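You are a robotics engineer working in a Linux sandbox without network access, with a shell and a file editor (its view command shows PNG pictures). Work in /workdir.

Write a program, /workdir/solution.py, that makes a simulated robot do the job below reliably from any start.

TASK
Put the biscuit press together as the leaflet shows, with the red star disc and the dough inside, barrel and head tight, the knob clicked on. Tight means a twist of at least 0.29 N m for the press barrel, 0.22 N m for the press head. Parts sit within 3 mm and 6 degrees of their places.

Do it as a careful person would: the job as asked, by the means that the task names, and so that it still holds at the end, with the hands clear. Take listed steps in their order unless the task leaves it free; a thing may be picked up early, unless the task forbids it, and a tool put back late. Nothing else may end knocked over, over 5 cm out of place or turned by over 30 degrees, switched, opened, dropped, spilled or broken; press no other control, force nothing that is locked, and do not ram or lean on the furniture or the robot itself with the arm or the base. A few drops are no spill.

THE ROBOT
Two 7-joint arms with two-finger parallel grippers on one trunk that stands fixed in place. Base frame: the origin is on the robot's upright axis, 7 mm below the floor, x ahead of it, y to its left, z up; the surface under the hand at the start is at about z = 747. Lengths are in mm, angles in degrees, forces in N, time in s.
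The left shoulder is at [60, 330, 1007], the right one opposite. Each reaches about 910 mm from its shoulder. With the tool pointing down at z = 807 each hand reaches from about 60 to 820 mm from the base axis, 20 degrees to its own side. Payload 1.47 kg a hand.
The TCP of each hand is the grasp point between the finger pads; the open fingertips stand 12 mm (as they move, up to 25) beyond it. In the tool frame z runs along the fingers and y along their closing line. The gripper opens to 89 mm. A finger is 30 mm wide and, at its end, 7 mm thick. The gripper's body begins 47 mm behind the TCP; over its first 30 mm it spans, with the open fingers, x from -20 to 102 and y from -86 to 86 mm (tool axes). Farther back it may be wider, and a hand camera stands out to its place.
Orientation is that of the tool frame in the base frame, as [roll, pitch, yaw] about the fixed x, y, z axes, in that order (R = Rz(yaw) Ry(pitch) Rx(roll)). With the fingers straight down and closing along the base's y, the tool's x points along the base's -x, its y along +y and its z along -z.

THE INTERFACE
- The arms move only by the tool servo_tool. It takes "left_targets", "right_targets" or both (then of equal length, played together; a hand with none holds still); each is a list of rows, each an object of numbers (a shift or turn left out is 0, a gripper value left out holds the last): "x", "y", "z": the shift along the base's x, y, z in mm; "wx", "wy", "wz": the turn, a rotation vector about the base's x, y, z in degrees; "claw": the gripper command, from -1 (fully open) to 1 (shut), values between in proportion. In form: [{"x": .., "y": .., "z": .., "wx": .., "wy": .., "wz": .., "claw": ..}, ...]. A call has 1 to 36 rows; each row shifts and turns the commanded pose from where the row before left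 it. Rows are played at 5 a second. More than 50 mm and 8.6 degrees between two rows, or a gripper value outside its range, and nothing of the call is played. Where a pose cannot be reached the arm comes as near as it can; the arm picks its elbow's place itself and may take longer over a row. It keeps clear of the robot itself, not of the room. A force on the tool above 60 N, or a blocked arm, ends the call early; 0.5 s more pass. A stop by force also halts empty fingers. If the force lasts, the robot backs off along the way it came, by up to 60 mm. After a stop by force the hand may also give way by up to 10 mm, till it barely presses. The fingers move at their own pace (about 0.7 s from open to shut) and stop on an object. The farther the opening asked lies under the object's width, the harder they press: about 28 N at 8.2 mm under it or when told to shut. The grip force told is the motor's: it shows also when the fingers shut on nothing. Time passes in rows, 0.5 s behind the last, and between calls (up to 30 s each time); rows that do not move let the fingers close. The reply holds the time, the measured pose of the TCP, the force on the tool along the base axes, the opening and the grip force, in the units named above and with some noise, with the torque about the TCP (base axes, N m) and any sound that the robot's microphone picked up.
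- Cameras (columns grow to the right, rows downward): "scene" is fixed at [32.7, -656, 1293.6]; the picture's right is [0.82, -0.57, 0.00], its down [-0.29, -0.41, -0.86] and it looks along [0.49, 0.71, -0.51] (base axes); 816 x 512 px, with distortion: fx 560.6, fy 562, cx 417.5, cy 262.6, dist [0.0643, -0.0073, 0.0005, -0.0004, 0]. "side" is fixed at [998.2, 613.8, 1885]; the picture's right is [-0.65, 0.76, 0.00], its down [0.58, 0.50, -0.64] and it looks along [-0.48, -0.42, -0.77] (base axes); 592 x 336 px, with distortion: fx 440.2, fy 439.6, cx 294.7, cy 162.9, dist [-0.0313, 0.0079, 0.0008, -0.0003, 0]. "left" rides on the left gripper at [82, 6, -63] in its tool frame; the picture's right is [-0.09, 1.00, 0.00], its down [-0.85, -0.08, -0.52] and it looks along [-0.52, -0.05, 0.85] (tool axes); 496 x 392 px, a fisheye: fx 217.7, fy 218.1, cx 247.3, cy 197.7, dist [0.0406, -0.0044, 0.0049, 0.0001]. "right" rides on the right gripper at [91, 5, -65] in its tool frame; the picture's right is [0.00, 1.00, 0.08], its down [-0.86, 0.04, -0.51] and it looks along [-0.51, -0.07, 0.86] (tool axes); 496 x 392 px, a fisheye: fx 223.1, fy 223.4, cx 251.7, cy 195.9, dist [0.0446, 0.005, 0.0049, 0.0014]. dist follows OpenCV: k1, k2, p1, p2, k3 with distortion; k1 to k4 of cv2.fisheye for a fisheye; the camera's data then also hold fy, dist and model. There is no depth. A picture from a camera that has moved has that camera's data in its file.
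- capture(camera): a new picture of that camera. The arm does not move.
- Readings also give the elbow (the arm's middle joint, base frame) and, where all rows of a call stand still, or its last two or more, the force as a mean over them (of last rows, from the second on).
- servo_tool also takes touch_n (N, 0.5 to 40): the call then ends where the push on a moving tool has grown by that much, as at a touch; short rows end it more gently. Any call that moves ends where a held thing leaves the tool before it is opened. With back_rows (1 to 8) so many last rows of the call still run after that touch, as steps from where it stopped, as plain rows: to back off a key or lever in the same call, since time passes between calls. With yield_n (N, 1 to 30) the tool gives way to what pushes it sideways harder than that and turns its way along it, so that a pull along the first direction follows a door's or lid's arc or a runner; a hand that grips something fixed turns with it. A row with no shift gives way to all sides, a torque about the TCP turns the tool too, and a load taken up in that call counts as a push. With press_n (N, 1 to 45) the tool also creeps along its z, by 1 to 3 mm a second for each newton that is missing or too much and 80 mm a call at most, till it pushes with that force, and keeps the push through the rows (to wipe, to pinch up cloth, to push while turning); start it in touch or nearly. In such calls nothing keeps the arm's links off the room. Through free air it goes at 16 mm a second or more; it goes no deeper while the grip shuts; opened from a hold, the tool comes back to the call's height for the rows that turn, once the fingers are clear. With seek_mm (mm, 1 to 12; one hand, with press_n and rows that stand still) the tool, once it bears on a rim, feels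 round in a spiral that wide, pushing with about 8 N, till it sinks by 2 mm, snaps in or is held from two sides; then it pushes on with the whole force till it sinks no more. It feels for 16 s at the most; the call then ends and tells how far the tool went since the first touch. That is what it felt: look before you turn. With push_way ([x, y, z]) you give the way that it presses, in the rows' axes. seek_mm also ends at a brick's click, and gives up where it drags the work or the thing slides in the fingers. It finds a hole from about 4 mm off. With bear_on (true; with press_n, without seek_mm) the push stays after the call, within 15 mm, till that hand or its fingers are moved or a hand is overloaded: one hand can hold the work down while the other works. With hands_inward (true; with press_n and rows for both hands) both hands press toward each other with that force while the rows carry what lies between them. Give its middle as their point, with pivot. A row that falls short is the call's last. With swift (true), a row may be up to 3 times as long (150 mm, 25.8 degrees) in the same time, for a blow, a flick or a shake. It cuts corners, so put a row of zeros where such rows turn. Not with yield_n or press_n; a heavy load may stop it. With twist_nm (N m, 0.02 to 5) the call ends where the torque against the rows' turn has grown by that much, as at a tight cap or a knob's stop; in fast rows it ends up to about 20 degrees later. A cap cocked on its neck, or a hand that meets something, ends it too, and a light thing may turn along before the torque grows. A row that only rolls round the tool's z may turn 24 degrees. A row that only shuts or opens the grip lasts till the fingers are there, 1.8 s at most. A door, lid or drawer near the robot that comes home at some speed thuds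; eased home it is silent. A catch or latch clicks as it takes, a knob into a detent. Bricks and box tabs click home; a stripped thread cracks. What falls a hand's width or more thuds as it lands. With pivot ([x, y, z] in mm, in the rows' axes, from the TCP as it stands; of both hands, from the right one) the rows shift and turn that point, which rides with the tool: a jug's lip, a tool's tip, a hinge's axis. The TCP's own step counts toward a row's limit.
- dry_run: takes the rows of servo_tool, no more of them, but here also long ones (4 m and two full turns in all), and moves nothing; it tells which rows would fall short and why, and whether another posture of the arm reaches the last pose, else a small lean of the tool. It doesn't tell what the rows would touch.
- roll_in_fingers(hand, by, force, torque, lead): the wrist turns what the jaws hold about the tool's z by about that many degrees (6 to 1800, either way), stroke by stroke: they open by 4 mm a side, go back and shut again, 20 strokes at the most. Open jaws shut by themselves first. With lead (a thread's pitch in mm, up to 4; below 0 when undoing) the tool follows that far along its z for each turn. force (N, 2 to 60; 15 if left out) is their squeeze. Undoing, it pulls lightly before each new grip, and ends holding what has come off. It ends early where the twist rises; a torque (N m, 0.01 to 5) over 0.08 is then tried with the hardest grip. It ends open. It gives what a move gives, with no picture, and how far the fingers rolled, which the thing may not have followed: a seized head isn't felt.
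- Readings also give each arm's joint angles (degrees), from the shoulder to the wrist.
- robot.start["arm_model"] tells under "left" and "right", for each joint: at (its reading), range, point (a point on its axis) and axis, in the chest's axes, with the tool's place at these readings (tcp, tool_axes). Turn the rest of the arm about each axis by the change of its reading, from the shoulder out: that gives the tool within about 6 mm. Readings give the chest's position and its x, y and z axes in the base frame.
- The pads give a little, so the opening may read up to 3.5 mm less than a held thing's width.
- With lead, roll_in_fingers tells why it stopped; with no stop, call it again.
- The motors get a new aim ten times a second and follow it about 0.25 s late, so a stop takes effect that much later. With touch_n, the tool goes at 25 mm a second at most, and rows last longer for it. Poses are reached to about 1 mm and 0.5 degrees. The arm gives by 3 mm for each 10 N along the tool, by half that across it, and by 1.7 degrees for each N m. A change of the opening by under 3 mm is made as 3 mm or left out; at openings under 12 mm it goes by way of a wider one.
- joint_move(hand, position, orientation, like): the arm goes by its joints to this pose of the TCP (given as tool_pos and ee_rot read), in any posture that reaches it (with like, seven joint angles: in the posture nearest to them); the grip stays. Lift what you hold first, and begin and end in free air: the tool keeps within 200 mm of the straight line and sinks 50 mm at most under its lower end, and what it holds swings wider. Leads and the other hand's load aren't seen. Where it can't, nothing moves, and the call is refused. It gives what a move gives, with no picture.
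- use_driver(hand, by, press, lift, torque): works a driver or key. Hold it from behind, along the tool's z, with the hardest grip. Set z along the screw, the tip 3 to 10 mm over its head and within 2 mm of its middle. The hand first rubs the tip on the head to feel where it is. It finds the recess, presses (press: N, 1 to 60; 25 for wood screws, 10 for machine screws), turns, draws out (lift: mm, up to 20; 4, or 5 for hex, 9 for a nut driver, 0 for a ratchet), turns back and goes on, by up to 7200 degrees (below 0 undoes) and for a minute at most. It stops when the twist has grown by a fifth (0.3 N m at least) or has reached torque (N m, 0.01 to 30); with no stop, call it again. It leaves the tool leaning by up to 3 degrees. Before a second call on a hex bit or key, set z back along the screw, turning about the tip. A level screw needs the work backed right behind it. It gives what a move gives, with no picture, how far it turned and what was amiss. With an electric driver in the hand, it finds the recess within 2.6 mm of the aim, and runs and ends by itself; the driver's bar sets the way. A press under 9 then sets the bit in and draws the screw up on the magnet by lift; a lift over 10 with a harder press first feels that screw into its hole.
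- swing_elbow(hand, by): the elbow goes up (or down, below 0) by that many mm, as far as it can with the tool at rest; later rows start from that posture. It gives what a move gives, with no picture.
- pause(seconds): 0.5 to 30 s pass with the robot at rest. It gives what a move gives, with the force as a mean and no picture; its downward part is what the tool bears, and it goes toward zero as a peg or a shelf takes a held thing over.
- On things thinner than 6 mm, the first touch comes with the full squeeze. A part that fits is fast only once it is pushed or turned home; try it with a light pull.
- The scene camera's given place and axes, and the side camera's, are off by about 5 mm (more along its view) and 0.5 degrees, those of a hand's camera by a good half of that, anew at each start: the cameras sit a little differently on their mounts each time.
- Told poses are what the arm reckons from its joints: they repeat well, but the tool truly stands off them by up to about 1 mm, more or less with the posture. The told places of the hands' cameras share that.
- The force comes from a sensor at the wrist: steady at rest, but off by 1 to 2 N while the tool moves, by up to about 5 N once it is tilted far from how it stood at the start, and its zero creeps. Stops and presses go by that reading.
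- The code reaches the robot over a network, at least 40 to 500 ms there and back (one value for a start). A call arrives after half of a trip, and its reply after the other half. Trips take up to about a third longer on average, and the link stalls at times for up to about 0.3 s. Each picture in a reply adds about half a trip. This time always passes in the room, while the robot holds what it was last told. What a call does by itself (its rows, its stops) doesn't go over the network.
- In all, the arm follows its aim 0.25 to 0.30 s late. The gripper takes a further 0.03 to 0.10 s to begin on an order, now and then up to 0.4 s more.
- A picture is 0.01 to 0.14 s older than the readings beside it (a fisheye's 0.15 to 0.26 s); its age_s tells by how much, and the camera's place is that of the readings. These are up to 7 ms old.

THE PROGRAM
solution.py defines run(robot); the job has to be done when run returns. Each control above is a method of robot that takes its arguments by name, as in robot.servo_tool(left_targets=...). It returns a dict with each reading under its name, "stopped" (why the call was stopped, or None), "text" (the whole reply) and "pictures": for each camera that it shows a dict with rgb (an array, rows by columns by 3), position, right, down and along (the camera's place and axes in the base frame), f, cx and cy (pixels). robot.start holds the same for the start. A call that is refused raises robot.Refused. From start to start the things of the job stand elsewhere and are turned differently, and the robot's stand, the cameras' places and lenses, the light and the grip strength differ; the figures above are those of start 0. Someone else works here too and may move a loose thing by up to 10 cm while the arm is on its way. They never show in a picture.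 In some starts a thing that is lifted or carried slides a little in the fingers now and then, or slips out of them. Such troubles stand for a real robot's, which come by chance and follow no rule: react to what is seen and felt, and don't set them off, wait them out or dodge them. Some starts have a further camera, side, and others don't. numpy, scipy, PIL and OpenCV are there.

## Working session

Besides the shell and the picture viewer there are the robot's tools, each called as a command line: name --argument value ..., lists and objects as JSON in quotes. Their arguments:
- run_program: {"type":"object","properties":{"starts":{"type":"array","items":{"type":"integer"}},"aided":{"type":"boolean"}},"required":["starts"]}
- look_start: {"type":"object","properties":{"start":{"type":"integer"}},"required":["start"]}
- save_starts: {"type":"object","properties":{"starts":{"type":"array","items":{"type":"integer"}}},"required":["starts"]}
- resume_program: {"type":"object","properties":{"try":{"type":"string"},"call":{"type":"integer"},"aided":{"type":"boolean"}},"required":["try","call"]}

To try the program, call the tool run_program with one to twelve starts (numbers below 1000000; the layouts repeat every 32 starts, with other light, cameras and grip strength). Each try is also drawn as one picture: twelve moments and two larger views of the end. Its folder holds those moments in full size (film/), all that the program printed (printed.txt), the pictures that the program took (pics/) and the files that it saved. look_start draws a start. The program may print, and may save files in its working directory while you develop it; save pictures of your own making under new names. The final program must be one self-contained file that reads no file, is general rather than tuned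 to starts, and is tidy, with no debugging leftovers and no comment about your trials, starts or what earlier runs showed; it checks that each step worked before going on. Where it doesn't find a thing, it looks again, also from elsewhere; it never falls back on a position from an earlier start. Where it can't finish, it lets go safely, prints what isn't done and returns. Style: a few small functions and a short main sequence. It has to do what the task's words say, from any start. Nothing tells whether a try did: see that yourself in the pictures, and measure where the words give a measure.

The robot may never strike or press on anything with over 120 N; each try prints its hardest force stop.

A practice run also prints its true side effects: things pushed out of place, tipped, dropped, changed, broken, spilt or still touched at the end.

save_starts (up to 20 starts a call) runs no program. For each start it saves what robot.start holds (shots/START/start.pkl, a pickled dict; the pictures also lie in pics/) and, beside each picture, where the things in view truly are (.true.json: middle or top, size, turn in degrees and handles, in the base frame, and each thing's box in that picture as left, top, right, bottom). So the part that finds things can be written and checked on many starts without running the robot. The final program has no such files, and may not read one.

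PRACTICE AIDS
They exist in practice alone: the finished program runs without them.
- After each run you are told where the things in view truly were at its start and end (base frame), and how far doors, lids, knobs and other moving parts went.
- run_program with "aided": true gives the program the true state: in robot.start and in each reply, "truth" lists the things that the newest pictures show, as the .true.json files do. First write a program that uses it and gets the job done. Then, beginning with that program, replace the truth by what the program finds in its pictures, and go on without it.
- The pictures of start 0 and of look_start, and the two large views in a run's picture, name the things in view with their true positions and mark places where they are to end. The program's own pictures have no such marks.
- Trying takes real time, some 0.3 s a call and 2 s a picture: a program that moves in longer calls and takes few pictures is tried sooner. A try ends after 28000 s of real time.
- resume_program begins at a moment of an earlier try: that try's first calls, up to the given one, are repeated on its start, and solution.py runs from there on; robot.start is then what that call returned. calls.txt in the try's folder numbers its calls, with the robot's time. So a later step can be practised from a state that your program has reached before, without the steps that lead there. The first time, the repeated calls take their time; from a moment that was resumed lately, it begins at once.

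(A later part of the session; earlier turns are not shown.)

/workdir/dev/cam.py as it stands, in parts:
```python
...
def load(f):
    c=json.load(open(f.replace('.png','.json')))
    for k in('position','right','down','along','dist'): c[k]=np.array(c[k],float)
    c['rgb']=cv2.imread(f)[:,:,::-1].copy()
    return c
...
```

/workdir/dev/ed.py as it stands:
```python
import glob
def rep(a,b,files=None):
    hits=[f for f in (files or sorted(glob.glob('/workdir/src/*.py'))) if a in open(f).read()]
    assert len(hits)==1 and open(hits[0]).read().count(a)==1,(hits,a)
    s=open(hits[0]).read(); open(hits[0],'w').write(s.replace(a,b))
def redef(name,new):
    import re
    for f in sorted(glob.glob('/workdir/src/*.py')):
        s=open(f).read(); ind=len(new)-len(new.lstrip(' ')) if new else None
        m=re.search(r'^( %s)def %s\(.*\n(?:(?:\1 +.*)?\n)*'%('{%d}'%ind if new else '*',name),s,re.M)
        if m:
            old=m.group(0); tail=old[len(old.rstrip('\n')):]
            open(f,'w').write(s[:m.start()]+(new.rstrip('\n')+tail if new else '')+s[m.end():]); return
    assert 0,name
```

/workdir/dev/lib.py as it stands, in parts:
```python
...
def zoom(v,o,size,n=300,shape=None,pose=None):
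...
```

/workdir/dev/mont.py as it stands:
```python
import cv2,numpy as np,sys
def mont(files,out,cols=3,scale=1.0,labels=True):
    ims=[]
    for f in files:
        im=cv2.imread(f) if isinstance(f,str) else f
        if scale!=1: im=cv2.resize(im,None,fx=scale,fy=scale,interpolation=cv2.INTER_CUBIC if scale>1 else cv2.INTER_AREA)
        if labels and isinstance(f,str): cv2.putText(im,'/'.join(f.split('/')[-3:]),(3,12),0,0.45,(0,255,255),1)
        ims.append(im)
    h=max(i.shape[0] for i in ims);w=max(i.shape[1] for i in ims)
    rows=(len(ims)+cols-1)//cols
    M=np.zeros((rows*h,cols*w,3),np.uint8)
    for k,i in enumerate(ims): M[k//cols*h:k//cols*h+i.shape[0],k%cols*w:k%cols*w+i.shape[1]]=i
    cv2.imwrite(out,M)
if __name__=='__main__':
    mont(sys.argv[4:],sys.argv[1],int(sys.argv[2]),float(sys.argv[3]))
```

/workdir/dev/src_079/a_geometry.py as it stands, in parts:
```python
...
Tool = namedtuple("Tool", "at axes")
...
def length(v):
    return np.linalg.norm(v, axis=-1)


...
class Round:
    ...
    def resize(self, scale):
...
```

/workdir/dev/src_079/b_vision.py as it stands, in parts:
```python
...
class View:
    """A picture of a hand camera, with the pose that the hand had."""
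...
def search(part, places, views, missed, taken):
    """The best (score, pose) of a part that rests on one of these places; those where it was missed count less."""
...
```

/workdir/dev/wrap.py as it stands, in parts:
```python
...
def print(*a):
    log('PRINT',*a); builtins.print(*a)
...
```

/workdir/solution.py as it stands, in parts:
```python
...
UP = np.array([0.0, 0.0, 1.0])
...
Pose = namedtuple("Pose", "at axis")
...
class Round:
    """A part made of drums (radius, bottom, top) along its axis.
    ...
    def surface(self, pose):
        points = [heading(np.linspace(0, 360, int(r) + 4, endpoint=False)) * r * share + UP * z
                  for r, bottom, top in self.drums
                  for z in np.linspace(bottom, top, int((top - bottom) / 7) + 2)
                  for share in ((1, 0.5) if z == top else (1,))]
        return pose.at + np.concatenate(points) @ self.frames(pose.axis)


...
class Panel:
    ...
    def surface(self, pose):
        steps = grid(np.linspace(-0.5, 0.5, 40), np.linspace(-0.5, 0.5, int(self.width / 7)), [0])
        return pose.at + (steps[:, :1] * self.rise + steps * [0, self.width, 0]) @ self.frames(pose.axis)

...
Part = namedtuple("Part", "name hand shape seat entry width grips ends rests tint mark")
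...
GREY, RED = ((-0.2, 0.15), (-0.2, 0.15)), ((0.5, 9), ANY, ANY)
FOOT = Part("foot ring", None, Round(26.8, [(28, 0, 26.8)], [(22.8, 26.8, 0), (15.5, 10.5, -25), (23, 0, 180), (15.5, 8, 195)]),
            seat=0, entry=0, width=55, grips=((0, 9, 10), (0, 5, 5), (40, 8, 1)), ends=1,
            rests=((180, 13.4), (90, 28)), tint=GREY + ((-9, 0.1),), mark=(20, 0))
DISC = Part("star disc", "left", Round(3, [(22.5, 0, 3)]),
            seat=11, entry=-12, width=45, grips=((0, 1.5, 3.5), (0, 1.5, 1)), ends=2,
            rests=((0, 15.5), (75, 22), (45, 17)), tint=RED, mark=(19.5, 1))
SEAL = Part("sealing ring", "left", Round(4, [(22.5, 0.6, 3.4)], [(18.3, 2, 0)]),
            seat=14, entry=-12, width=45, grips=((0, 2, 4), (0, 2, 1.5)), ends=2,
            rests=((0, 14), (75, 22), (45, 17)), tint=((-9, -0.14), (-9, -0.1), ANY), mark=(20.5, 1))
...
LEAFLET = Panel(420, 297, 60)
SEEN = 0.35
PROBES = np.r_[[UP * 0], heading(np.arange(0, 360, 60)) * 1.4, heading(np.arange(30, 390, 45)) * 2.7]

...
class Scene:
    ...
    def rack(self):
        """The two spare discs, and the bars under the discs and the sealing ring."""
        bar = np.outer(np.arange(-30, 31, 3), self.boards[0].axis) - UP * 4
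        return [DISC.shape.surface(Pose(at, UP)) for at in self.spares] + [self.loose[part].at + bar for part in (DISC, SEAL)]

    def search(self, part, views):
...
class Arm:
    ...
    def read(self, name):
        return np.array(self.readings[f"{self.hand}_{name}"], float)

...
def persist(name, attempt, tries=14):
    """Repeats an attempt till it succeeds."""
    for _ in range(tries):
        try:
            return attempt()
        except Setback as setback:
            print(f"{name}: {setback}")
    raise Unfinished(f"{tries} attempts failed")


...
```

View /workdir/v/s.png

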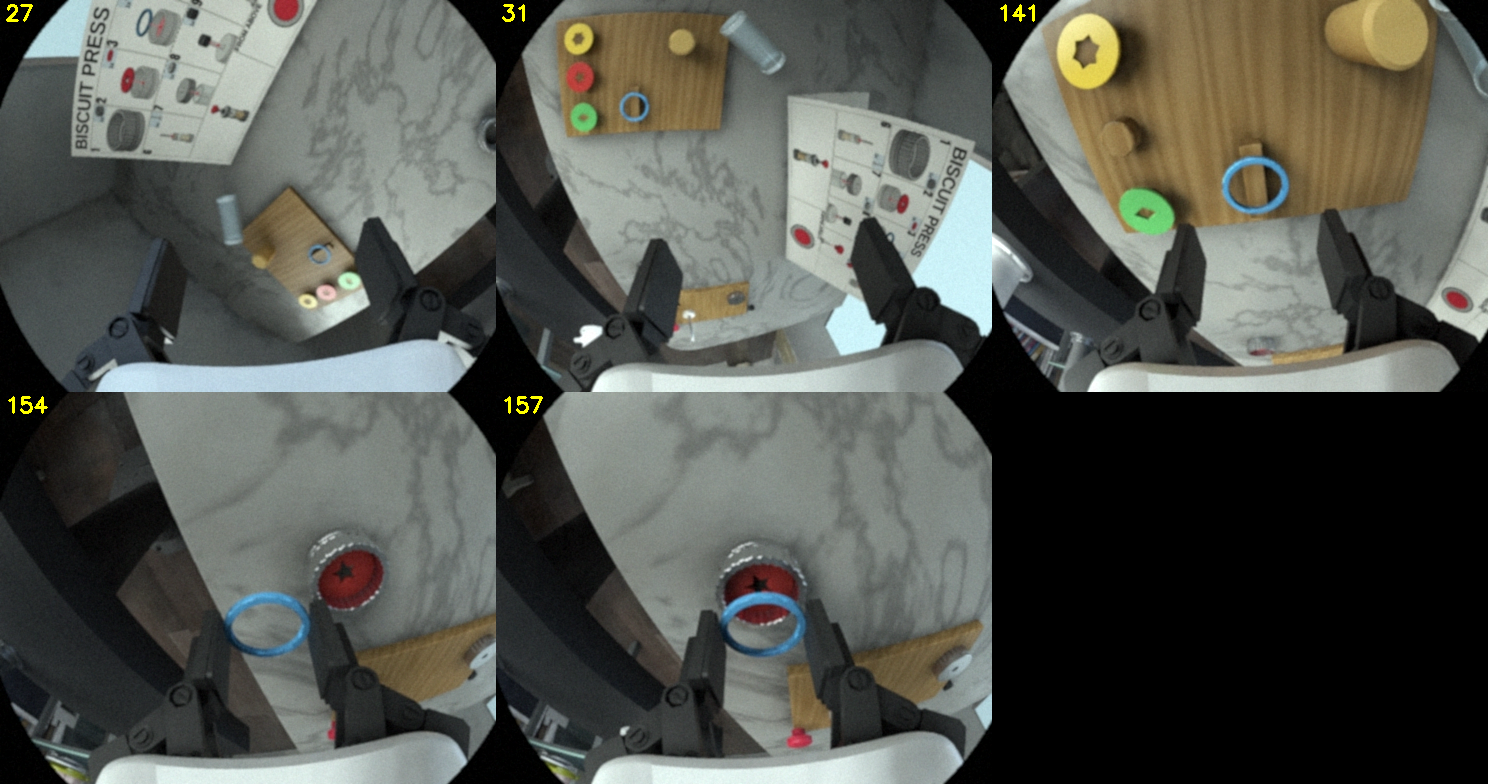

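```bash
cd /workdir && cat > dev/pics.py <<'EOF'
import cv2,glob,sys,json,re
from mont import mont
run,a,cnt=sys.argv[1],int(sys.argv[2]),int(sys.argv[3])
fs=sorted((int(re.findall(r'(\d+)_\w+\.png',f)[0]),f) for f in glob.glob('/workdir/runs/%s/pics/*.png'%run))
ims=[]
for n,f in [x for x in fs if x[0]>=a][:cnt]:
    im=cv2.imread(f); cv2.putText(im,str(n),(5,20),0,.7,(0,255,255),2); ims.append(cv2.resize(im,None,fx=.8,fy=.8,interpolation=cv2.INTER_AREA))
    print(n,json.load(open(f[:-3]+'json')).get('position'))
mont(ims,'/workdir/v/s.png',3)
EOF
python3 dev/pics.py 080_start185 175 6
```

```text
180 [635.3, 378.0, 968.1]
183 [685.8, 419.2, 1078.4]
190 [649.8, 416.7, 983.8]
193 [543.8, 444.2, 983.2]
198 [625.2, 300.9, 983.9]
202 [655.2, 405.3, 982.6]
```

View /workdir/v/s.png

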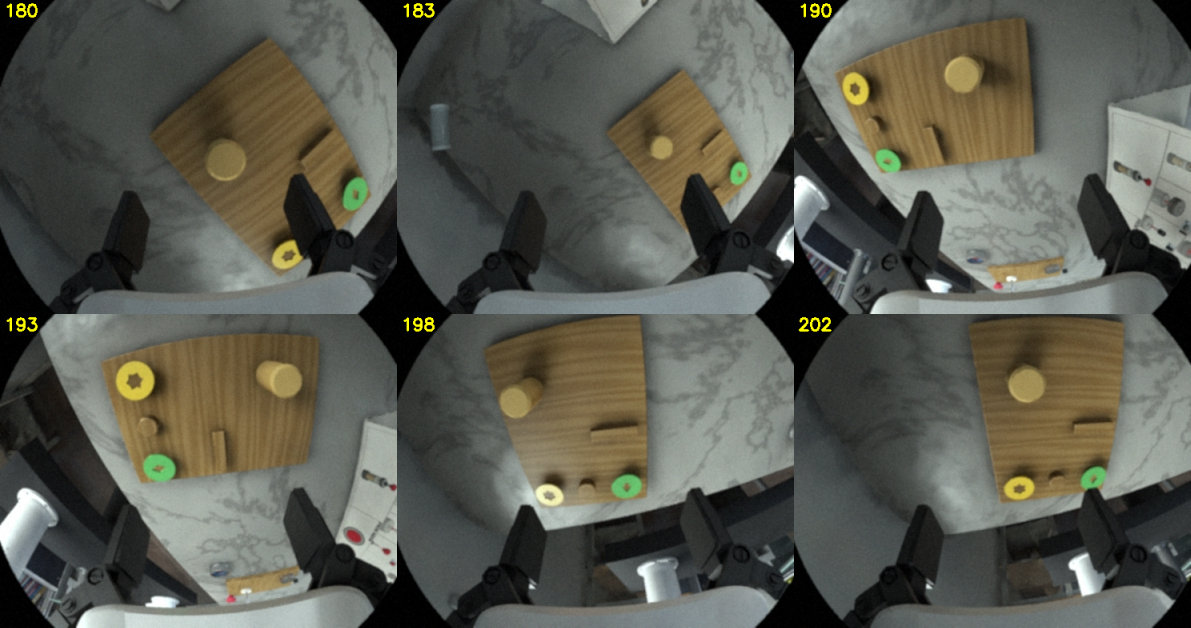

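```bash
cd /workdir && cat > dev/p24.py <<'EOF'
from ed import *
rep('''SEEN = 0.35
PROBES =''','''
# The support from which an outline counts as seen.
SEEN = 0.35

# Sideways offsets to try where a part catches on a rim.
PROBES =''')
rep('''    except Setback as setback:
        print(f"The {arm.hand} hand''','''    except (Setback, arm.robot.Refused) as setback:
        print(f"The {arm.hand} hand''')
rep('''        return [DISC.shape.surface(Pose(at, UP)) for at in self.spares] + [self.loose[part].at + bar for part in (DISC, SEAL)]
''','''        bars = [self.loose[part].at + bar for part in (DISC, SEAL)]
        return [DISC.shape.surface(Pose(at, UP)) for at in self.spares] + bars
''')
rep('''FOOT = Part("foot ring", None, Round(26.8, [(28, 0, 26.8)], [(22.8''','''FOOT = Part("foot ring", None,
            Round(26.8, [(28, 0, 26.8)], [(22.8''')
EOF
cd dev && python3 p24.py; cd .. && cat src/*.py > solution.py && awk 'length>124' solution.py; python3 - <<'EOF'
import ast,re,builtins,collections
s=open('/workdir/solution.py').read(); t=ast.parse(s)
words=collections.Counter(re.findall(r'\w+',s))
names=set()
for n in ast.walk(t):
    if isinstance(n,(ast.FunctionDef,ast.ClassDef)): names.add(n.name)
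    elif isinstance(n,ast.alias): names.add(n.asname or n.name)
    elif isinstance(n,ast.Name) and isinstance(n.ctx,ast.Store): names.add(n.id)
    elif isinstance(n,ast.arg): names.add(n.arg)
    elif isinstance(n,ast.ExceptHandler) and n.name: names.add(n.name)
print('unused',[n for n in names if words[n]<2])
print('undefined',{n.id for n in ast.walk(t) if isinstance(n,ast.Name) and n.id not in names and not hasattr(builtins,n.id)})
for f in ast.walk(t):
    if isinstance(f,ast.FunctionDef):
        st={n.id for n in ast.walk(f) if isinstance(n,ast.Name) and isinstance(n.ctx,ast.Store)}|{a.arg for a in f.args.args}
        ld={n.id for n in ast.walk(f) if isinstance(n,ast.Name) and isinstance(n.ctx,ast.Load)}
        if st-ld-{'_','self'}: print(f.name,st-ld-{'_','self'})
EOF
python3 -c "import solution" && cp solution.py dev/final_081.py
```

```text
        return scene.is_free(site, 62, FOOT) and scene.choose(arms["left"], holds(arms["left"], site), FOOT, BARREL, margin=5)
unused ['run']
undefined set()
frames {'toward_eye'}
edges {'eye_distance'}
```

```bash
cd /workdir && cat src/*.py | cmp - solution.py && cmp solution.py dev/final_081.py && wc -l solution.py && ls runs | tail -2
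```

```text
1543 solution.py
080_start185
080_start186
```

run_program --starts '[187,188,189,190,191,192]'

```text
start 187: the program ran to its end; ended at 1196 s after 703 calls; force stops 0; side effects: none; picture: runs/081_start187/film.png
truly, at the start (base frame, mm): press foot ring middle [488.0, -50.0, 759.0], turned 119.0 degrees; star disc middle [466.0, 276.0, 776.0], turned -111.0 degrees; sealing ring middle [523.0, 203.0, 774.0], turned 79.0 degrees; dough log middle [646.0, 238.0, 786.0], turned 100.0 degrees; plunger middle [485.0, -286.0, 795.0], turned 47.0 degrees; stop collar middle [329.0, -331.0, 753.0], turned -42.0 degrees; press barrel middle [653.0, 103.0, 777.0], turned -27.0 degrees; press head middle [500.0, -533.0, 769.0], turned -127.0 degrees; plunger knob middle [330.0, -269.0, 759.0], turned 156.0 degrees; diamond disc middle [442.0, 226.0, 776.0], turned -112.0 degrees; disc stand middle [543.0, 248.0, 760.0], turned -112.0 degrees; flower disc middle [485.0, 334.0, 776.0], turned -112.0 degrees; plunger stand middle [467.0, -464.0, 758.0], turned -103.0 degrees; biscuit press leaflet middle [799.0, -260.0, 879.0], turned -104.0 degrees
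truly, at the end (base frame, mm): press foot ring middle [489.0, -55.0, 759.0], turned 122.0 degrees; star disc middle [490.0, -55.0, 758.0], turned -109.0 degrees; sealing ring middle [489.0, -55.0, 762.0], turned 74.0 degrees; dough log middle [489.0, -55.0, 785.0], turned 63.0 degrees; plunger middle [489.0, -56.0, 860.0], turned 47.0 degrees; stop collar middle [489.0, -56.0, 874.0], turned -65.0 degrees; press barrel middle [489.0, -55.0, 812.0], turned -178.0 degrees; press head middle [489.0, -55.0, 858.0], turned 5.0 degrees; plunger knob middle [489.0, -56.0, 912.0], turned 157.0 degrees; flower disc middle [485.0, 334.0, 776.0], turned -112.0 degrees; diamond disc middle [442.0, 226.0, 776.0], turned -112.0 degrees; plunger stand middle [467.0, -464.0, 758.0], turned -103.0 degrees; disc stand middle [543.0, 248.0, 760.0], turned -112.0 degrees
set the barrel on: it did not fit that way
The barrel took a twist of 0.45 N m.
The head took a twist of 0.42 N m.
The press is put together.

start 188: the program ran to its end; ended at 1196 s after 755 calls; force stops 0; side effects: none; picture: runs/081_start188/film.png
truly, at the start (base frame, mm): press foot ring middle [580.0, 101.0, 758.0], turned 14.0 degrees; star disc middle [362.0, 321.0, 774.0], turned 125.0 degrees; sealing ring middle [457.0, 311.0, 773.0], turned 115.0 degrees; dough log middle [444.0, 199.0, 771.0], turned 16.0 degrees; plunger middle [513.0, -291.0, 809.0], turned 168.0 degrees; stop collar middle [407.0, -277.0, 767.0], turned 50.0 degrees; press barrel middle [518.0, 400.0, 782.0], turned -152.0 degrees; press head middle [651.0, -329.0, 753.0], turned 2.0 degrees; plunger knob middle [570.0, -187.0, 758.0], turned 47.0 degrees; diamond disc middle [383.0, 270.0,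 774.0], turned -67.0 degrees; disc stand middle [442.0, 357.0, 759.0], turned -67.0 degrees; flower disc middle [338.0, 375.0, 774.0], turned -67.0 degrees; plunger stand middle [477.0, -299.0, 757.0], turned -98.0 degrees; biscuit press leaflet middle [815.0, 7.0, 878.0], turned -95.0 degrees
truly, at the end (base frame, mm): press foot ring middle [422.0, -6.0, 758.0], turned 9.0 degrees; star disc middle [422.0, -5.0, 757.0], turned 88.0 degrees; sealing ring middle [422.0, -5.0, 761.0], turned 75.0 degrees; dough log middle [422.0, -5.0, 785.0], turned 24.0 degrees; plunger middle [422.0, -6.0, 860.0], turned 165.0 degrees; stop collar middle [422.0, -6.0, 874.0], turned 30.0 degrees; press barrel middle [422.0, -6.0, 812.0], turned -65.0 degrees; press head middle [422.0, -6.0, 858.0], turned -162.0 degrees; plunger knob middle [422.0, -6.0, 913.0], turned 61.0 degrees; flower disc middle [338.0, 375.0, 774.0], turned -67.0 degrees; diamond disc middle [383.0, 270.0, 774.0], turned -67.0 degrees; disc stand middle [442.0, 357.0, 759.0], turned -67.0 degrees; plunger stand middle [477.0, -299.0, 757.0], turned -98.0 degrees
set the barrel on: it did not fit that way
The barrel took a twist of 0.47 N m.
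The head took a twist of 0.40 N m.
The press is put together.

start 189: the program ran to its end; ended at 1455 s after 799 calls; force stops 0; side effects: none; picture: runs/081_start189/film.png
truly, at the start (base frame, mm): press foot ring middle [444.0, -143.0, 753.0], turned -59.0 degrees; star disc middle [360.0, 225.0, 770.0], turned 89.0 degrees; sealing ring middle [442.0, 158.0, 769.0], turned 61.0 degrees; dough log middle [436.0, 294.0, 782.0], turned -20.0 degrees; plunger middle [563.0, -218.0, 807.0], turned 107.0 degrees; stop collar middle [633.0, -352.0, 763.0], turned 93.0 degrees; press barrel middle [502.0, 131.0, 778.0], turned 22.0 degrees; press head middle [526.0, -328.0, 764.0], turned 49.0 degrees; plunger knob middle [462.0, -250.0, 769.0], turned -80.0 degrees; diamond disc middle [355.0, 162.0, 770.0], turned -99.0 degrees; plunger stand middle [521.0, -302.0, 752.0], turned -88.0 degrees; disc stand middle [451.0, 207.0, 754.0], turned -99.0 degrees; flower disc middle [374.0, 281.0, 770.0], turned -99.0 degrees
truly, at the end (base frame, mm): press foot ring middle [429.0, -12.0, 753.0], turned -64.0 degrees; star disc middle [428.0, -13.0, 753.0], turned 84.0 degrees; sealing ring middle [428.0, -12.0, 756.0], turned 105.0 degrees; dough log middle [428.0, -12.0, 781.0], turned -30.0 degrees; plunger middle [429.0, -12.0, 859.0], turned -132.0 degrees; stop collar middle [429.0, -13.0, 874.0], turned 84.0 degrees; press barrel middle [429.0, -12.0, 809.0], turned -53.0 degrees; press head middle [429.0, -12.0, 858.0], turned -81.0 degrees; plunger knob middle [429.0, -12.0, 915.0], turned -84.0 degrees; flower disc middle [377.0, 277.0, 770.0], turned -99.0 degrees; plunger stand middle [521.0, -302.0, 752.0], turned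 -88.0 degrees; diamond disc middle [358.0, 158.0, 770.0], turned -99.0 degrees; disc stand middle [453.0, 204.0, 754.0], turned -99.0 degrees
The barrel took a twist of 0.48 N m.
the plunger: it slipped from the fingers
put the plunger in: it was not in its place
put the plunger in: it was laid down to be taken by its top
The head took a twist of 0.48 N m.
The press is put together.

start 190: the program ran to its end; ended at 1058 s after 681 calls; force stops 0; side effects: none; picture: runs/081_start190/film.png
truly, at the start (base frame, mm): press foot ring middle [540.0, -4.0, 763.0], turned -14.0 degrees; star disc middle [418.0, 272.0, 779.0], turned 96.0 degrees; sealing ring middle [511.0, 248.0, 777.0], turned 88.0 degrees; dough log middle [525.0, 156.0, 766.0], turned 13.0 degrees; plunger middle [559.0, -411.0, 800.0], turned -110.0 degrees; stop collar middle [602.0, -232.0, 772.0], turned 61.0 degrees; press barrel middle [484.0, 346.0, 787.0], turned -171.0 degrees; press head middle [672.0, -296.0, 773.0], turned -15.0 degrees; plunger knob middle [487.0, -271.0, 778.0], turned 53.0 degrees; diamond disc middle [434.0, 217.0, 779.0], turned -78.0 degrees; plunger stand middle [571.0, -251.0, 762.0], turned -71.0 degrees; flower disc middle [410.0, 329.0, 779.0], turned -78.0 degrees; disc stand middle [507.0, 291.0, 763.0], turned -78.0 degrees
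truly, at the end (base frame, mm): press foot ring middle [543.0, -11.0, 763.0], turned -15.0 degrees; star disc middle [543.0, -12.0, 762.0], turned 63.0 degrees; sealing ring middle [543.0, -12.0, 765.0], turned 82.0 degrees; dough log middle [544.0, -12.0, 790.0], turned 101.0 degrees; plunger middle [543.0, -11.0, 867.0], turned -110.0 degrees; stop collar middle [543.0, -11.0, 882.0], turned 58.0 degrees; press barrel middle [543.0, -11.0, 818.0], turned 41.0 degrees; press head middle [543.0, -11.0, 866.0], turned -163.0 degrees; plunger knob middle [543.0, -11.0, 922.0], turned 53.0 degrees; flower disc middle [410.0, 329.0, 779.0], turned -78.0 degrees; diamond disc middle [434.0, 217.0, 779.0], turned -78.0 degrees; disc stand middle [507.0, 291.0, 763.0], turned -78.0 degrees; plunger stand middle [571.0, -251.0, 762.0], turned -71.0 degrees
The barrel took a twist of 0.44 N m.
The head took a twist of 0.38 N m.
The press is put together.

start 191: the program ran to its end; ended at 2464 s after 1432 calls; force stops 0; side effects: none; picture: runs/081_start191/film.png
truly, at the start (base frame, mm): press foot ring middle [417.0, 287.0, 757.0], turned 9.0 degrees; star disc middle [280.0, 460.0, 775.0], turned 102.0 degrees; sealing ring middle [356.0, 413.0, 773.0], turned 70.0 degrees; dough log middle [338.0, 496.0, 786.0], turned -80.0 degrees; plunger middle [453.0, -124.0, 810.0], turned -175.0 degrees; stop collar middle [302.0, -271.0, 767.0], turned -179.0 degrees; press barrel middle [539.0, 473.0, 774.0], turned -58.0 degrees; press head middle [546.0, -293.0, 764.0], turned 167.0 degrees; plunger knob middle [346.0, -45.0, 758.0], turned -85.0 degrees; disc stand middle [367.0, 459.0, 759.0], turned -91.0 degrees; flower disc middle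 [281.0, 516.0, 775.0], turned -91.0 degrees; biscuit press leaflet middle [702.0, 37.0, 877.0], turned -84.0 degrees; diamond disc middle [278.0, 404.0, 775.0], turned -91.0 degrees; plunger stand middle [430.0, -211.0, 756.0], turned -90.0 degrees
truly, at the end (base frame, mm): press foot ring middle [427.0, 0.0, 757.0], turned 7.0 degrees; star disc middle [426.0, -1.0, 757.0], turned 98.0 degrees; sealing ring middle [426.0, -1.0, 760.0], turned 50.0 degrees; dough log middle [427.0, -1.0, 784.0], turned -84.0 degrees; plunger middle [426.0, 1.0, 861.0], turned 180.0 degrees; stop collar middle [426.0, 1.0, 875.0], turned 61.0 degrees; press barrel middle [427.0, 0.0, 812.0], turned 58.0 degrees; press head middle [427.0, 0.0, 859.0], turned 135.0 degrees; plunger knob middle [181.0, -21.0, 62.0], turned 32.0 degrees; diamond disc middle [278.0, 404.0, 775.0], turned -91.0 degrees; disc stand middle [367.0, 459.0, 759.0], turned -91.0 degrees; flower disc middle [281.0, 516.0, 775.0], turned -91.0 degrees; plunger stand middle [430.0, -211.0, 756.0], turned -90.0 degrees
The barrel took a twist of 0.48 N m.
The head took a twist of 0.35 N m.
set the knob on: it did not fit that way
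set the knob on: it was not in its place
set the knob on: it was not where it had been
set the knob on: it was not where it had been
set the knob on: it was not where it had been
set the knob on: it was not where it had been
set the knob on: it was not where it had been
set the knob on: it was not where it had been
set the knob on: it was not where it had been
set the knob on: it was not where it had been
set the knob on: there was no room to take it
set the knob on: there was no room to take it
set the knob on: there was no room to take it
set the knob on: it was not where it had been
Stopped, as 14 attempts failed. Not done: click the knob on, check the press.

start 192: the program ran to its end; ended at 1231 s after 775 calls; force stops 0; side effects: none; picture: runs/081_start192/film.png
truly, at the start (base frame, mm): press foot ring middle [552.0, 162.0, 760.0], turned 147.0 degrees; star disc middle [404.0, 450.0, 777.0], turned 91.0 degrees; sealing ring middle [473.0, 385.0, 776.0], turned 90.0 degrees; dough log middle [294.0, 334.0, 764.0], turned 127.0 degrees; plunger middle [422.0, -217.0, 813.0], turned 36.0 degrees; stop collar middle [537.0, -320.0, 770.0], turned -61.0 degrees; press barrel middle [586.0, 223.0, 769.0], turned -75.0 degrees; press head middle [454.0, -103.0, 755.0], turned -13.0 degrees; plunger knob middle [362.0, -323.0, 761.0], turned 165.0 degrees; diamond disc middle [391.0, 392.0, 777.0], turned -105.0 degrees; disc stand middle [492.0, 427.0, 761.0], turned -105.0 degrees; flower disc middle [423.0, 508.0, 777.0], turned -105.0 degrees; plunger stand middle [436.0, -228.0, 759.0], turned -106.0 degrees
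truly, at the end (base frame, mm): press foot ring middle [419.0, -12.0, 760.0], turned 121.0 degrees; star disc middle [419.0, -11.0, 760.0], turned 76.0 degrees; sealing ring middle [420.0, -12.0, 763.0], turned 76.0 degrees; dough log middle [419.0, -11.0, 788.0], turned 46.0 degrees; plunger middle [420.0, -12.0, 865.0], turned 36.0 degrees; stop collar middle [419.0, -11.0, 880.0], turned -61.0 degrees; press barrel middle [419.0, -12.0, 816.0], turned -140.0 degrees; press head middle [419.0, -12.0, 863.0], turned -51.0 degrees; plunger knob middle [420.0, -12.0, 920.0], turned -160.0 degrees; diamond disc middle [391.0, 392.0, 777.0], turned -105.0 degrees; flower disc middle [423.0, 508.0, 777.0], turned -105.0 degrees; disc stand middle [492.0, 427.0, 761.0], turned -105.0 degrees; plunger stand middle [436.0, -228.0, 759.0], turned -106.0 degrees
the barrel: it slipped from the fingers
set the barrel on: it was not in its place
The barrel took a twist of 0.45 N m.
set the head on: the fingers did not get round it
The head took a twist of 0.34 N m.
The press is put together.
```

```bash
cd /workdir; python3 - <<'EOF'
import glob,re,json
fs=sorted((int(re.findall(r'(\d+)_\w+\.png',f)[0]),f) for f in glob.glob('/workdir/runs/081_start191/pics/*.png'))
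print(' | '.join('%d%s %s'%(n,f.split('_')[-1][0],[round(x) for x in json.load(open(f[:-3]+'json'))['position']]) for n,f in fs if 600<n<800))
EOF
```

```text
603r [300, -362, 902] | 609r [397, -105, 1035] | 612r [502, -78, 1034] | 616r [449, -91, 1030] | 624r [502, -77, 1047] | 628r [396, -105, 1047] | 633r [517, -58, 1046] | 636r [518, 52, 1047] | 639r [517, -3, 1016] | 659r [451, -77, 936] | 662r [432, -176, 894] | 667r [440, -137, 858] | 674r [378, -30, 1120] | 677r [483, -2, 1121] | 680r [416, 33, 1115] | 772r [555, -330, 947] | 775r [664, -312, 947] | 780r [620, -335, 892] | 786r [501, -76, 1082] | 789r [395, -105, 1082] | 792r [448, -92, 1077]
```

```bash
cd /workdir && cat > dev/pz.py <<'EOF'
# zoom of raw run pictures round a point: run first count x y z size
from lib import *
import json,re
run,a,cnt=sys.argv[1],int(sys.argv[2]),int(sys.argv[3]); o=np.array(sys.argv[4:7],float); size=float(sys.argv[7])
fs=sorted((int(re.findall(r'(\d+)_\w+\.png',f)[0]),f) for f in glob.glob('/workdir/runs/%s/pics/*.png'%run))
ims=[]
for n,f in [x for x in fs if x[0]>=a][:cnt]:
    p=json.load(open(f[:-3]+'json')); p['rgb']=cv2.imread(f)[:,:,::-1]; p.setdefault('f',p.get('fx'))
    v=View(p,'right',Tool(np.array(p['position'])+UP*500,np.eye(3)),89)
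    if length(v.eye-o)>300: continue
    im=zoom(v,o,size,280); cv2.putText(im,str(n),(5,20),0,.7,(0,255,255),2); ims.append(im)
mont(ims,'/workdir/v/s.png',4)
EOF
cd dev && python3 pz.py 081_start191 633 18 426 1 950 170; sed -n '640,815p' ../runs/081_start191/calls.txt | awk '{printf "%s:%d%s ", $1,$2,substr($4,1,1)}'
```

```text
640:1093s 641:1095s 642:1096s 643:1097s 644:1099s 645:1101s 646:1102s 647:1104s 648:1106s 649:1107s 650:1109s 651:1111s 652:1112s 653:1114s 654:1116s 655:1117s 656:1119s 657:1120s 658:1122s 659:1124s 660:1125s 661:1127s 662:1129s 663:1130s 664:1132s 665:1134s 666:1135s 667:1137s 668:1138s 669:1140s 670:1142s 671:1143s 672:1145s 673:1146s 674:1148s 675:1150s 676:1151s 677:1153s 678:1154s 679:1156s 680:1158s 681:1159s 682:1161s 683:1163s 684:1164s 685:1166s 686:1167s 687:1169s 688:1170s 689:1172s 690:1174s 691:1175s 692:1177s 693:1179s 694:1181s 695:1182s 696:1184s 697:1185s 698:1186s 699:1188s 700:1190s 701:1191s 702:1193s 703:1194s 704:1196s 705:1218s 706:1219s 707:1222s 708:1224s 709:1225s 710:1227s 711:1229s 712:1233j 713:1235s 714:1236p 715:1237c 716:1239s 717:1240p 718:1240c 719:1242s 720:1244s 721:1246s 722:1247p 723:1247c 724:1251s 725:1253s 726:1255s 727:1259s 728:1260p 729:1260c 730:1263s 731:1264p 732:1264c 733:1266s 734:1268p 735:1268c 736:1270p 737:1273s 738:1275s 739:1276s 740:1278s 741:1279s 742:1281s 743:1283s 744:1284s 745:1286s 746:1287s 747:1289s 748:1291s 749:1293s 750:1294s 751:1296s 752:1297s 753:1299s 754:1301s 755:1302s 756:1304s 757:1306s 758:1307s 759:1309s 760:1311s 761:1312s 762:1313s 763:1315s 764:1316s 765:1318s 766:1319p 767:1320c 768:1322s 769:1323p 770:1323c 771:1326s 772:1327p 773:1327c 774:1330s 775:1331p 776:1331c 777:1333s 778:1335j 779:1337s 780:1338p 781:1338c 782:1341s 783:1342s 784:1343p 785:1343c 786:1348s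 787:1350j 788:1353j 789:1354p 790:1354c 791:1357j 792:1358p 793:1358c 794:1362j 795:1363p 796:1364c 797:1366j 798:1367p 799:1367c 800:1370j 801:1371p 802:1371c 803:1373j 804:1374p 805:1375c 806:1378j 807:1379p 808:1379c 809:1383j 810:1385p 811:1385c 812:1387s 813:1390j 814:1400s 815:1402j 
```

View /workdir/v/s.png

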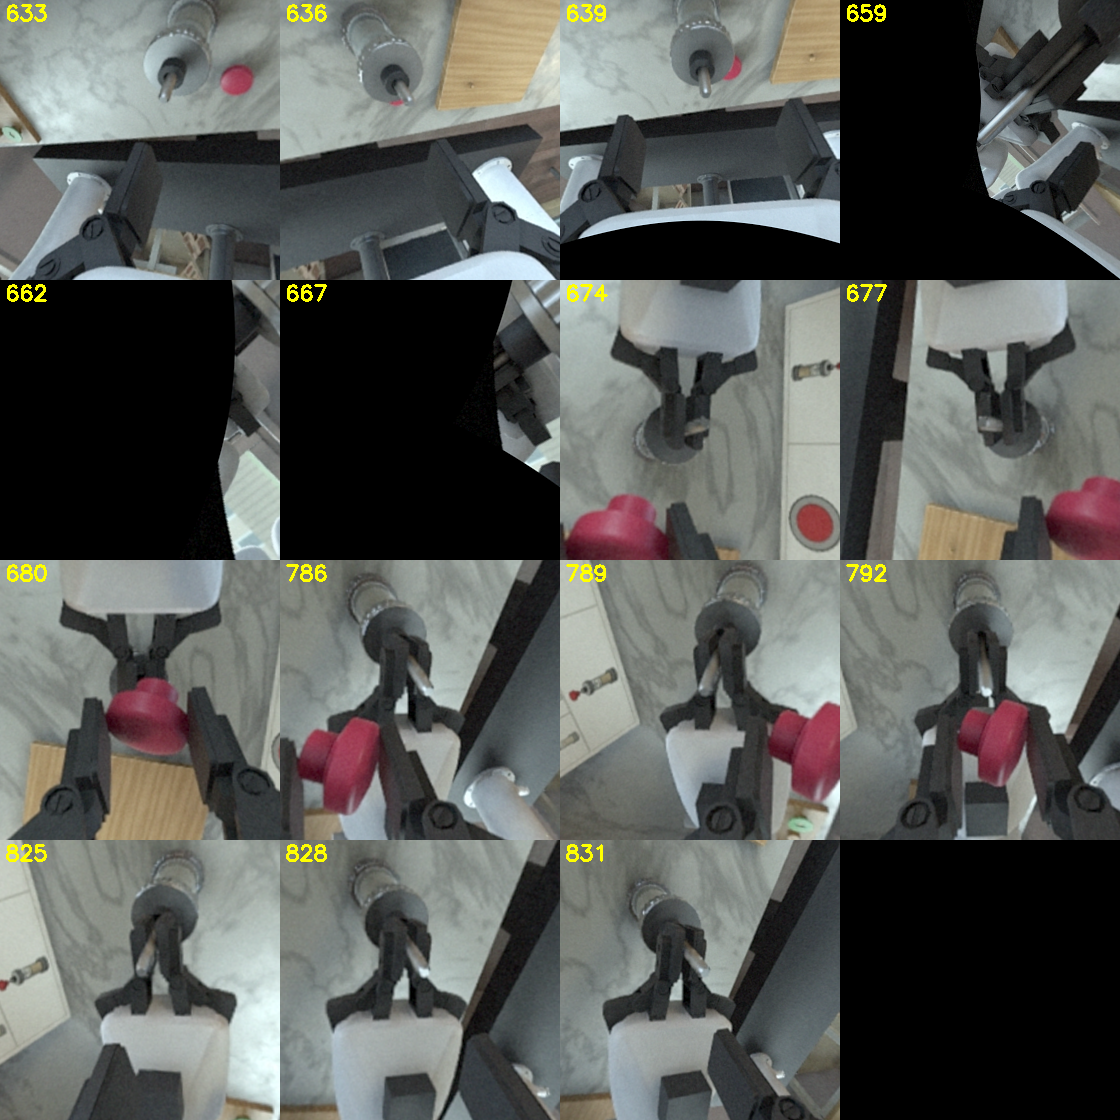

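```bash
cd /workdir/dev; python3 pz.py 081_start191 659 3 346 -45 758 130 && cp ../v/s.png ../v/a.png && python3 pics.py 081_start191 772 3 && python3 - <<'EOF'
import cv2,numpy as np
a,b=cv2.imread('/workdir/v/a.png'),cv2.imread('/workdir/v/s.png')
a=cv2.copyMakeBorder(a,0,0,0,b.shape[1]-a.shape[1],0)
cv2.imwrite('/workdir/v/s.png',np.r_[a,b])
EOF
cat ../runs/081_start191/pics/667_right.json; cat ../runs/081_start191/pics/780_right.json; grep -h -E "grip True (3[6-9]|4[0])\." ../runs/07*/log.txt | awk '{d=$6-$5; printf "%.0f\n", d*2}' | sort -n | uniq -c
```

```text
772 [555.2, -330.1, 946.6]
775 [663.6, -312.2, 947.1]
780 [619.6, -335.4, 892.1]
{"position": [440.3, -136.8, 857.9], "right": [-0.4813, -0.8171, -0.3173], "down": [-0.6829, 0.1226, 0.7201], "along": [-0.5495, 0.5633, -0.6171], "f": 231.6, "cx": 258.0, "cy": 202.7, "fy": 232.0, "dist": [0.0433, -0.0036, 0.0027, 0.001], "model": "fisheye", "age_s": 0.183}{"position": [619.6, -335.4, 892.1], "right": [-0.9844, -0.1689, 0.0495], "down": [-0.1173, 0.8394, 0.5306], "along": [-0.1311, 0.5165, -0.8462], "f": 231.6, "cx": 258.0, "cy": 202.7, "fy": 232.0, "dist": [0.0433, -0.0036, 0.0027, 0.001], "model": "fisheye", "age_s": 0.156}      1 -6
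      2 -1
      5 -0
     16 0
     33 1
     13 2
```

View /workdir/v/s.png

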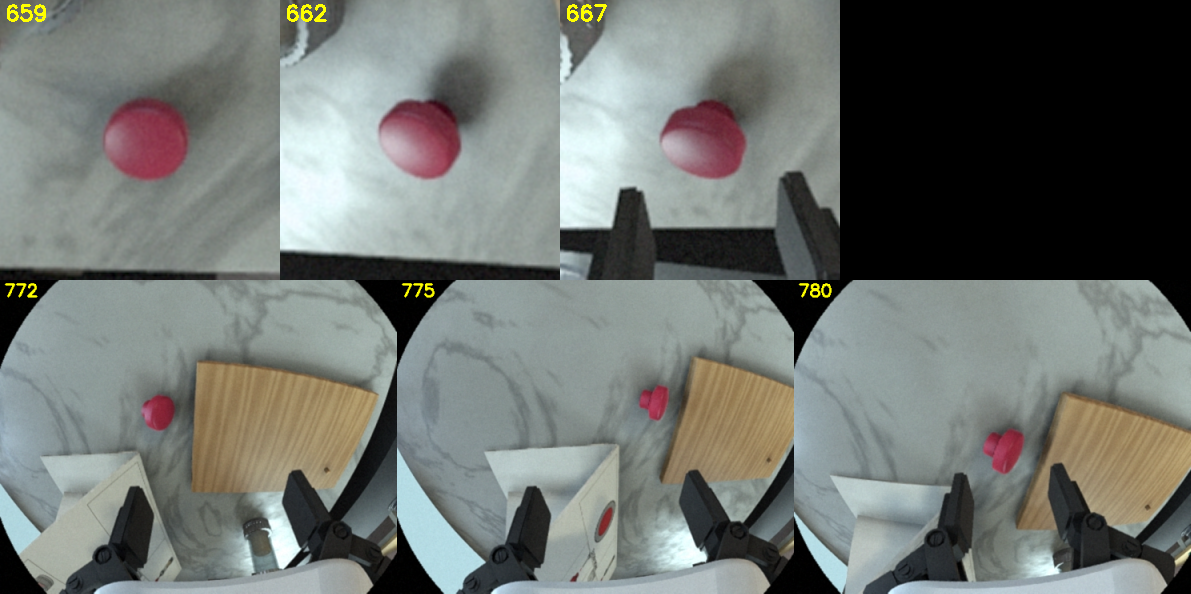

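```bash
cd /workdir && python3 - <<'EOF'
import re,glob,collections,numpy as np
np.set_printoptions(precision=2,suppress=True,linewidth=200)
S=collections.defaultdict(list); W=collections.defaultdict(list)
for f in sorted(glob.glob('runs/0[5-7]*/log.txt')):
    part=None
    for l in open(f):
        m=re.search(r'see pick ([a-z ]+) s ([\d.]+)',l)
        if m: part=m[1]; S[part].append(float(m[2]))
        m=re.search(r'grip True ([\d.]+) ([\d.]+)',l)
        if m: W[part or 'other%d'%(round(float(m[1])/9)*9)].append((round(float(m[2])-float(m[1]),1),f[5:8]+f[14:-8])); part=None
for p in S: print(p,len(S[p]),np.percentile(S[p],[0,1,3,10,50]))
for p in W: w=sorted(W[p]); print(p,len(w),np.percentile([x for x,_ in w],[3,50,97]),w[:4],w[-2:])
EOF
```

```text
foot ring 183 [0.37 0.44 0.61 0.67 0.82]
star disc 288 [0.57 0.76 0.84 0.89 0.99]
sealing ring 270 [0.68 0.81 0.95 0.99 1.09]
barrel 377 [0.37 0.53 0.59 0.71 0.93]
dough 252 [0.45 0.51 0.58 0.66 0.9 ]
plunger 236 [0.4  0.41 0.48 0.74 0.94]
head 266 [0.37 0.4  0.52 0.67 0.95]
collar 225 [0.55 0.68 0.76 0.86 0.97]
knob 245 [0.36 0.45 0.57 0.71 0.82]
foot ring 87 [-0.3  0.7  1.4] [(-0.7, '05684'), (-0.3, '064100'), (-0.3, '066128'), (-0.3, '068128')] [(1.5, '05484'), (1.5, '06384')]
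star disc 128 [-1.22 -0.6   0.  ] [(-1.5, '064100'), (-1.3, '05266'), (-1.3, '06389'), (-1.3, '066130')] [(0.0, '077168'), (0.0, '079173')]
sealing ring 130 [-1.7 -0.5  0. ] [(-3.9, '06396'), (-3.9, '06396'), (-3.6, '066130'), (-3.0, '06396')] [(0.1, '072149'), (0.1, '076149')]
barrel 187 [-0.94 -0.4   0.54] [(-1.1, '073160'), (-1.0, '05073'), (-1.0, '066128'), (-1.0, '077172')] [(0.7, '071141'), (0.8, '079178')]
other54 457 [-1.   0.   1.3] [(-1.4, '078172'), (-1.4, '078172'), (-1.3, '06389'), (-1.3, '066136')] [(1.4, '079178'), (1.6, '076149')]
other45 236 [-0.8  -0.05  0.4 ] [(-0.9, '077167'), (-0.8, '05266'), (-0.8, '066123'), (-0.8, '066124')] [(0.6, '073162'), (0.6, '076149')]
dough 109 [-3.35 -2.8  -2.5 ] [(-4.0, '069137'), (-3.8, '05266'), (-3.6, '05069'), (-3.4, '069133')] [(-2.4, '065114'), (-2.3, '06384')]
plunger 110 [-0.55  0.    0.27] [(-1.1, '05267'), (-1.1, '069131'), (-0.7, '06399'), (-0.6, '073162')] [(0.3, '073160'), (0.5, '05064')]
head 122 [-1.1  -0.2   0.47] [(-1.3, '066127'), (-1.1, '05493'), (-1.1, '066125'), (-1.1, '068125')] [(1.1, '05684'), (1.2, '05287')]
collar 105 [-0.6 -0.2  0.3] [(-0.8, '078172'), (-0.7, '065114'), (-0.6, '05182'), (-0.6, '06396')] [(0.4, '066120'), (0.5, '05294')]
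other9 207 [-0.4 -0.1  0.3] [(-0.5, '065101'), (-0.5, '065105'), (-0.5, '066130'), (-0.5, '071140')] [(0.3, '069139'), (0.3, '077168')]
knob 115 [-0.2   0.4   0.86] [(-0.4, '066127'), (-0.4, '066127'), (-0.3, '065103'), (-0.2, '05471')] [(0.9, '072149'), (0.9, '079175')]
other36 106 [-0.44  0.4   0.88] [(-0.5, '066123'), (-0.5, '066123'), (-0.5, '066123'), (-0.5, '071147')] [(0.9, '072149'), (0.9, '079178')]
```

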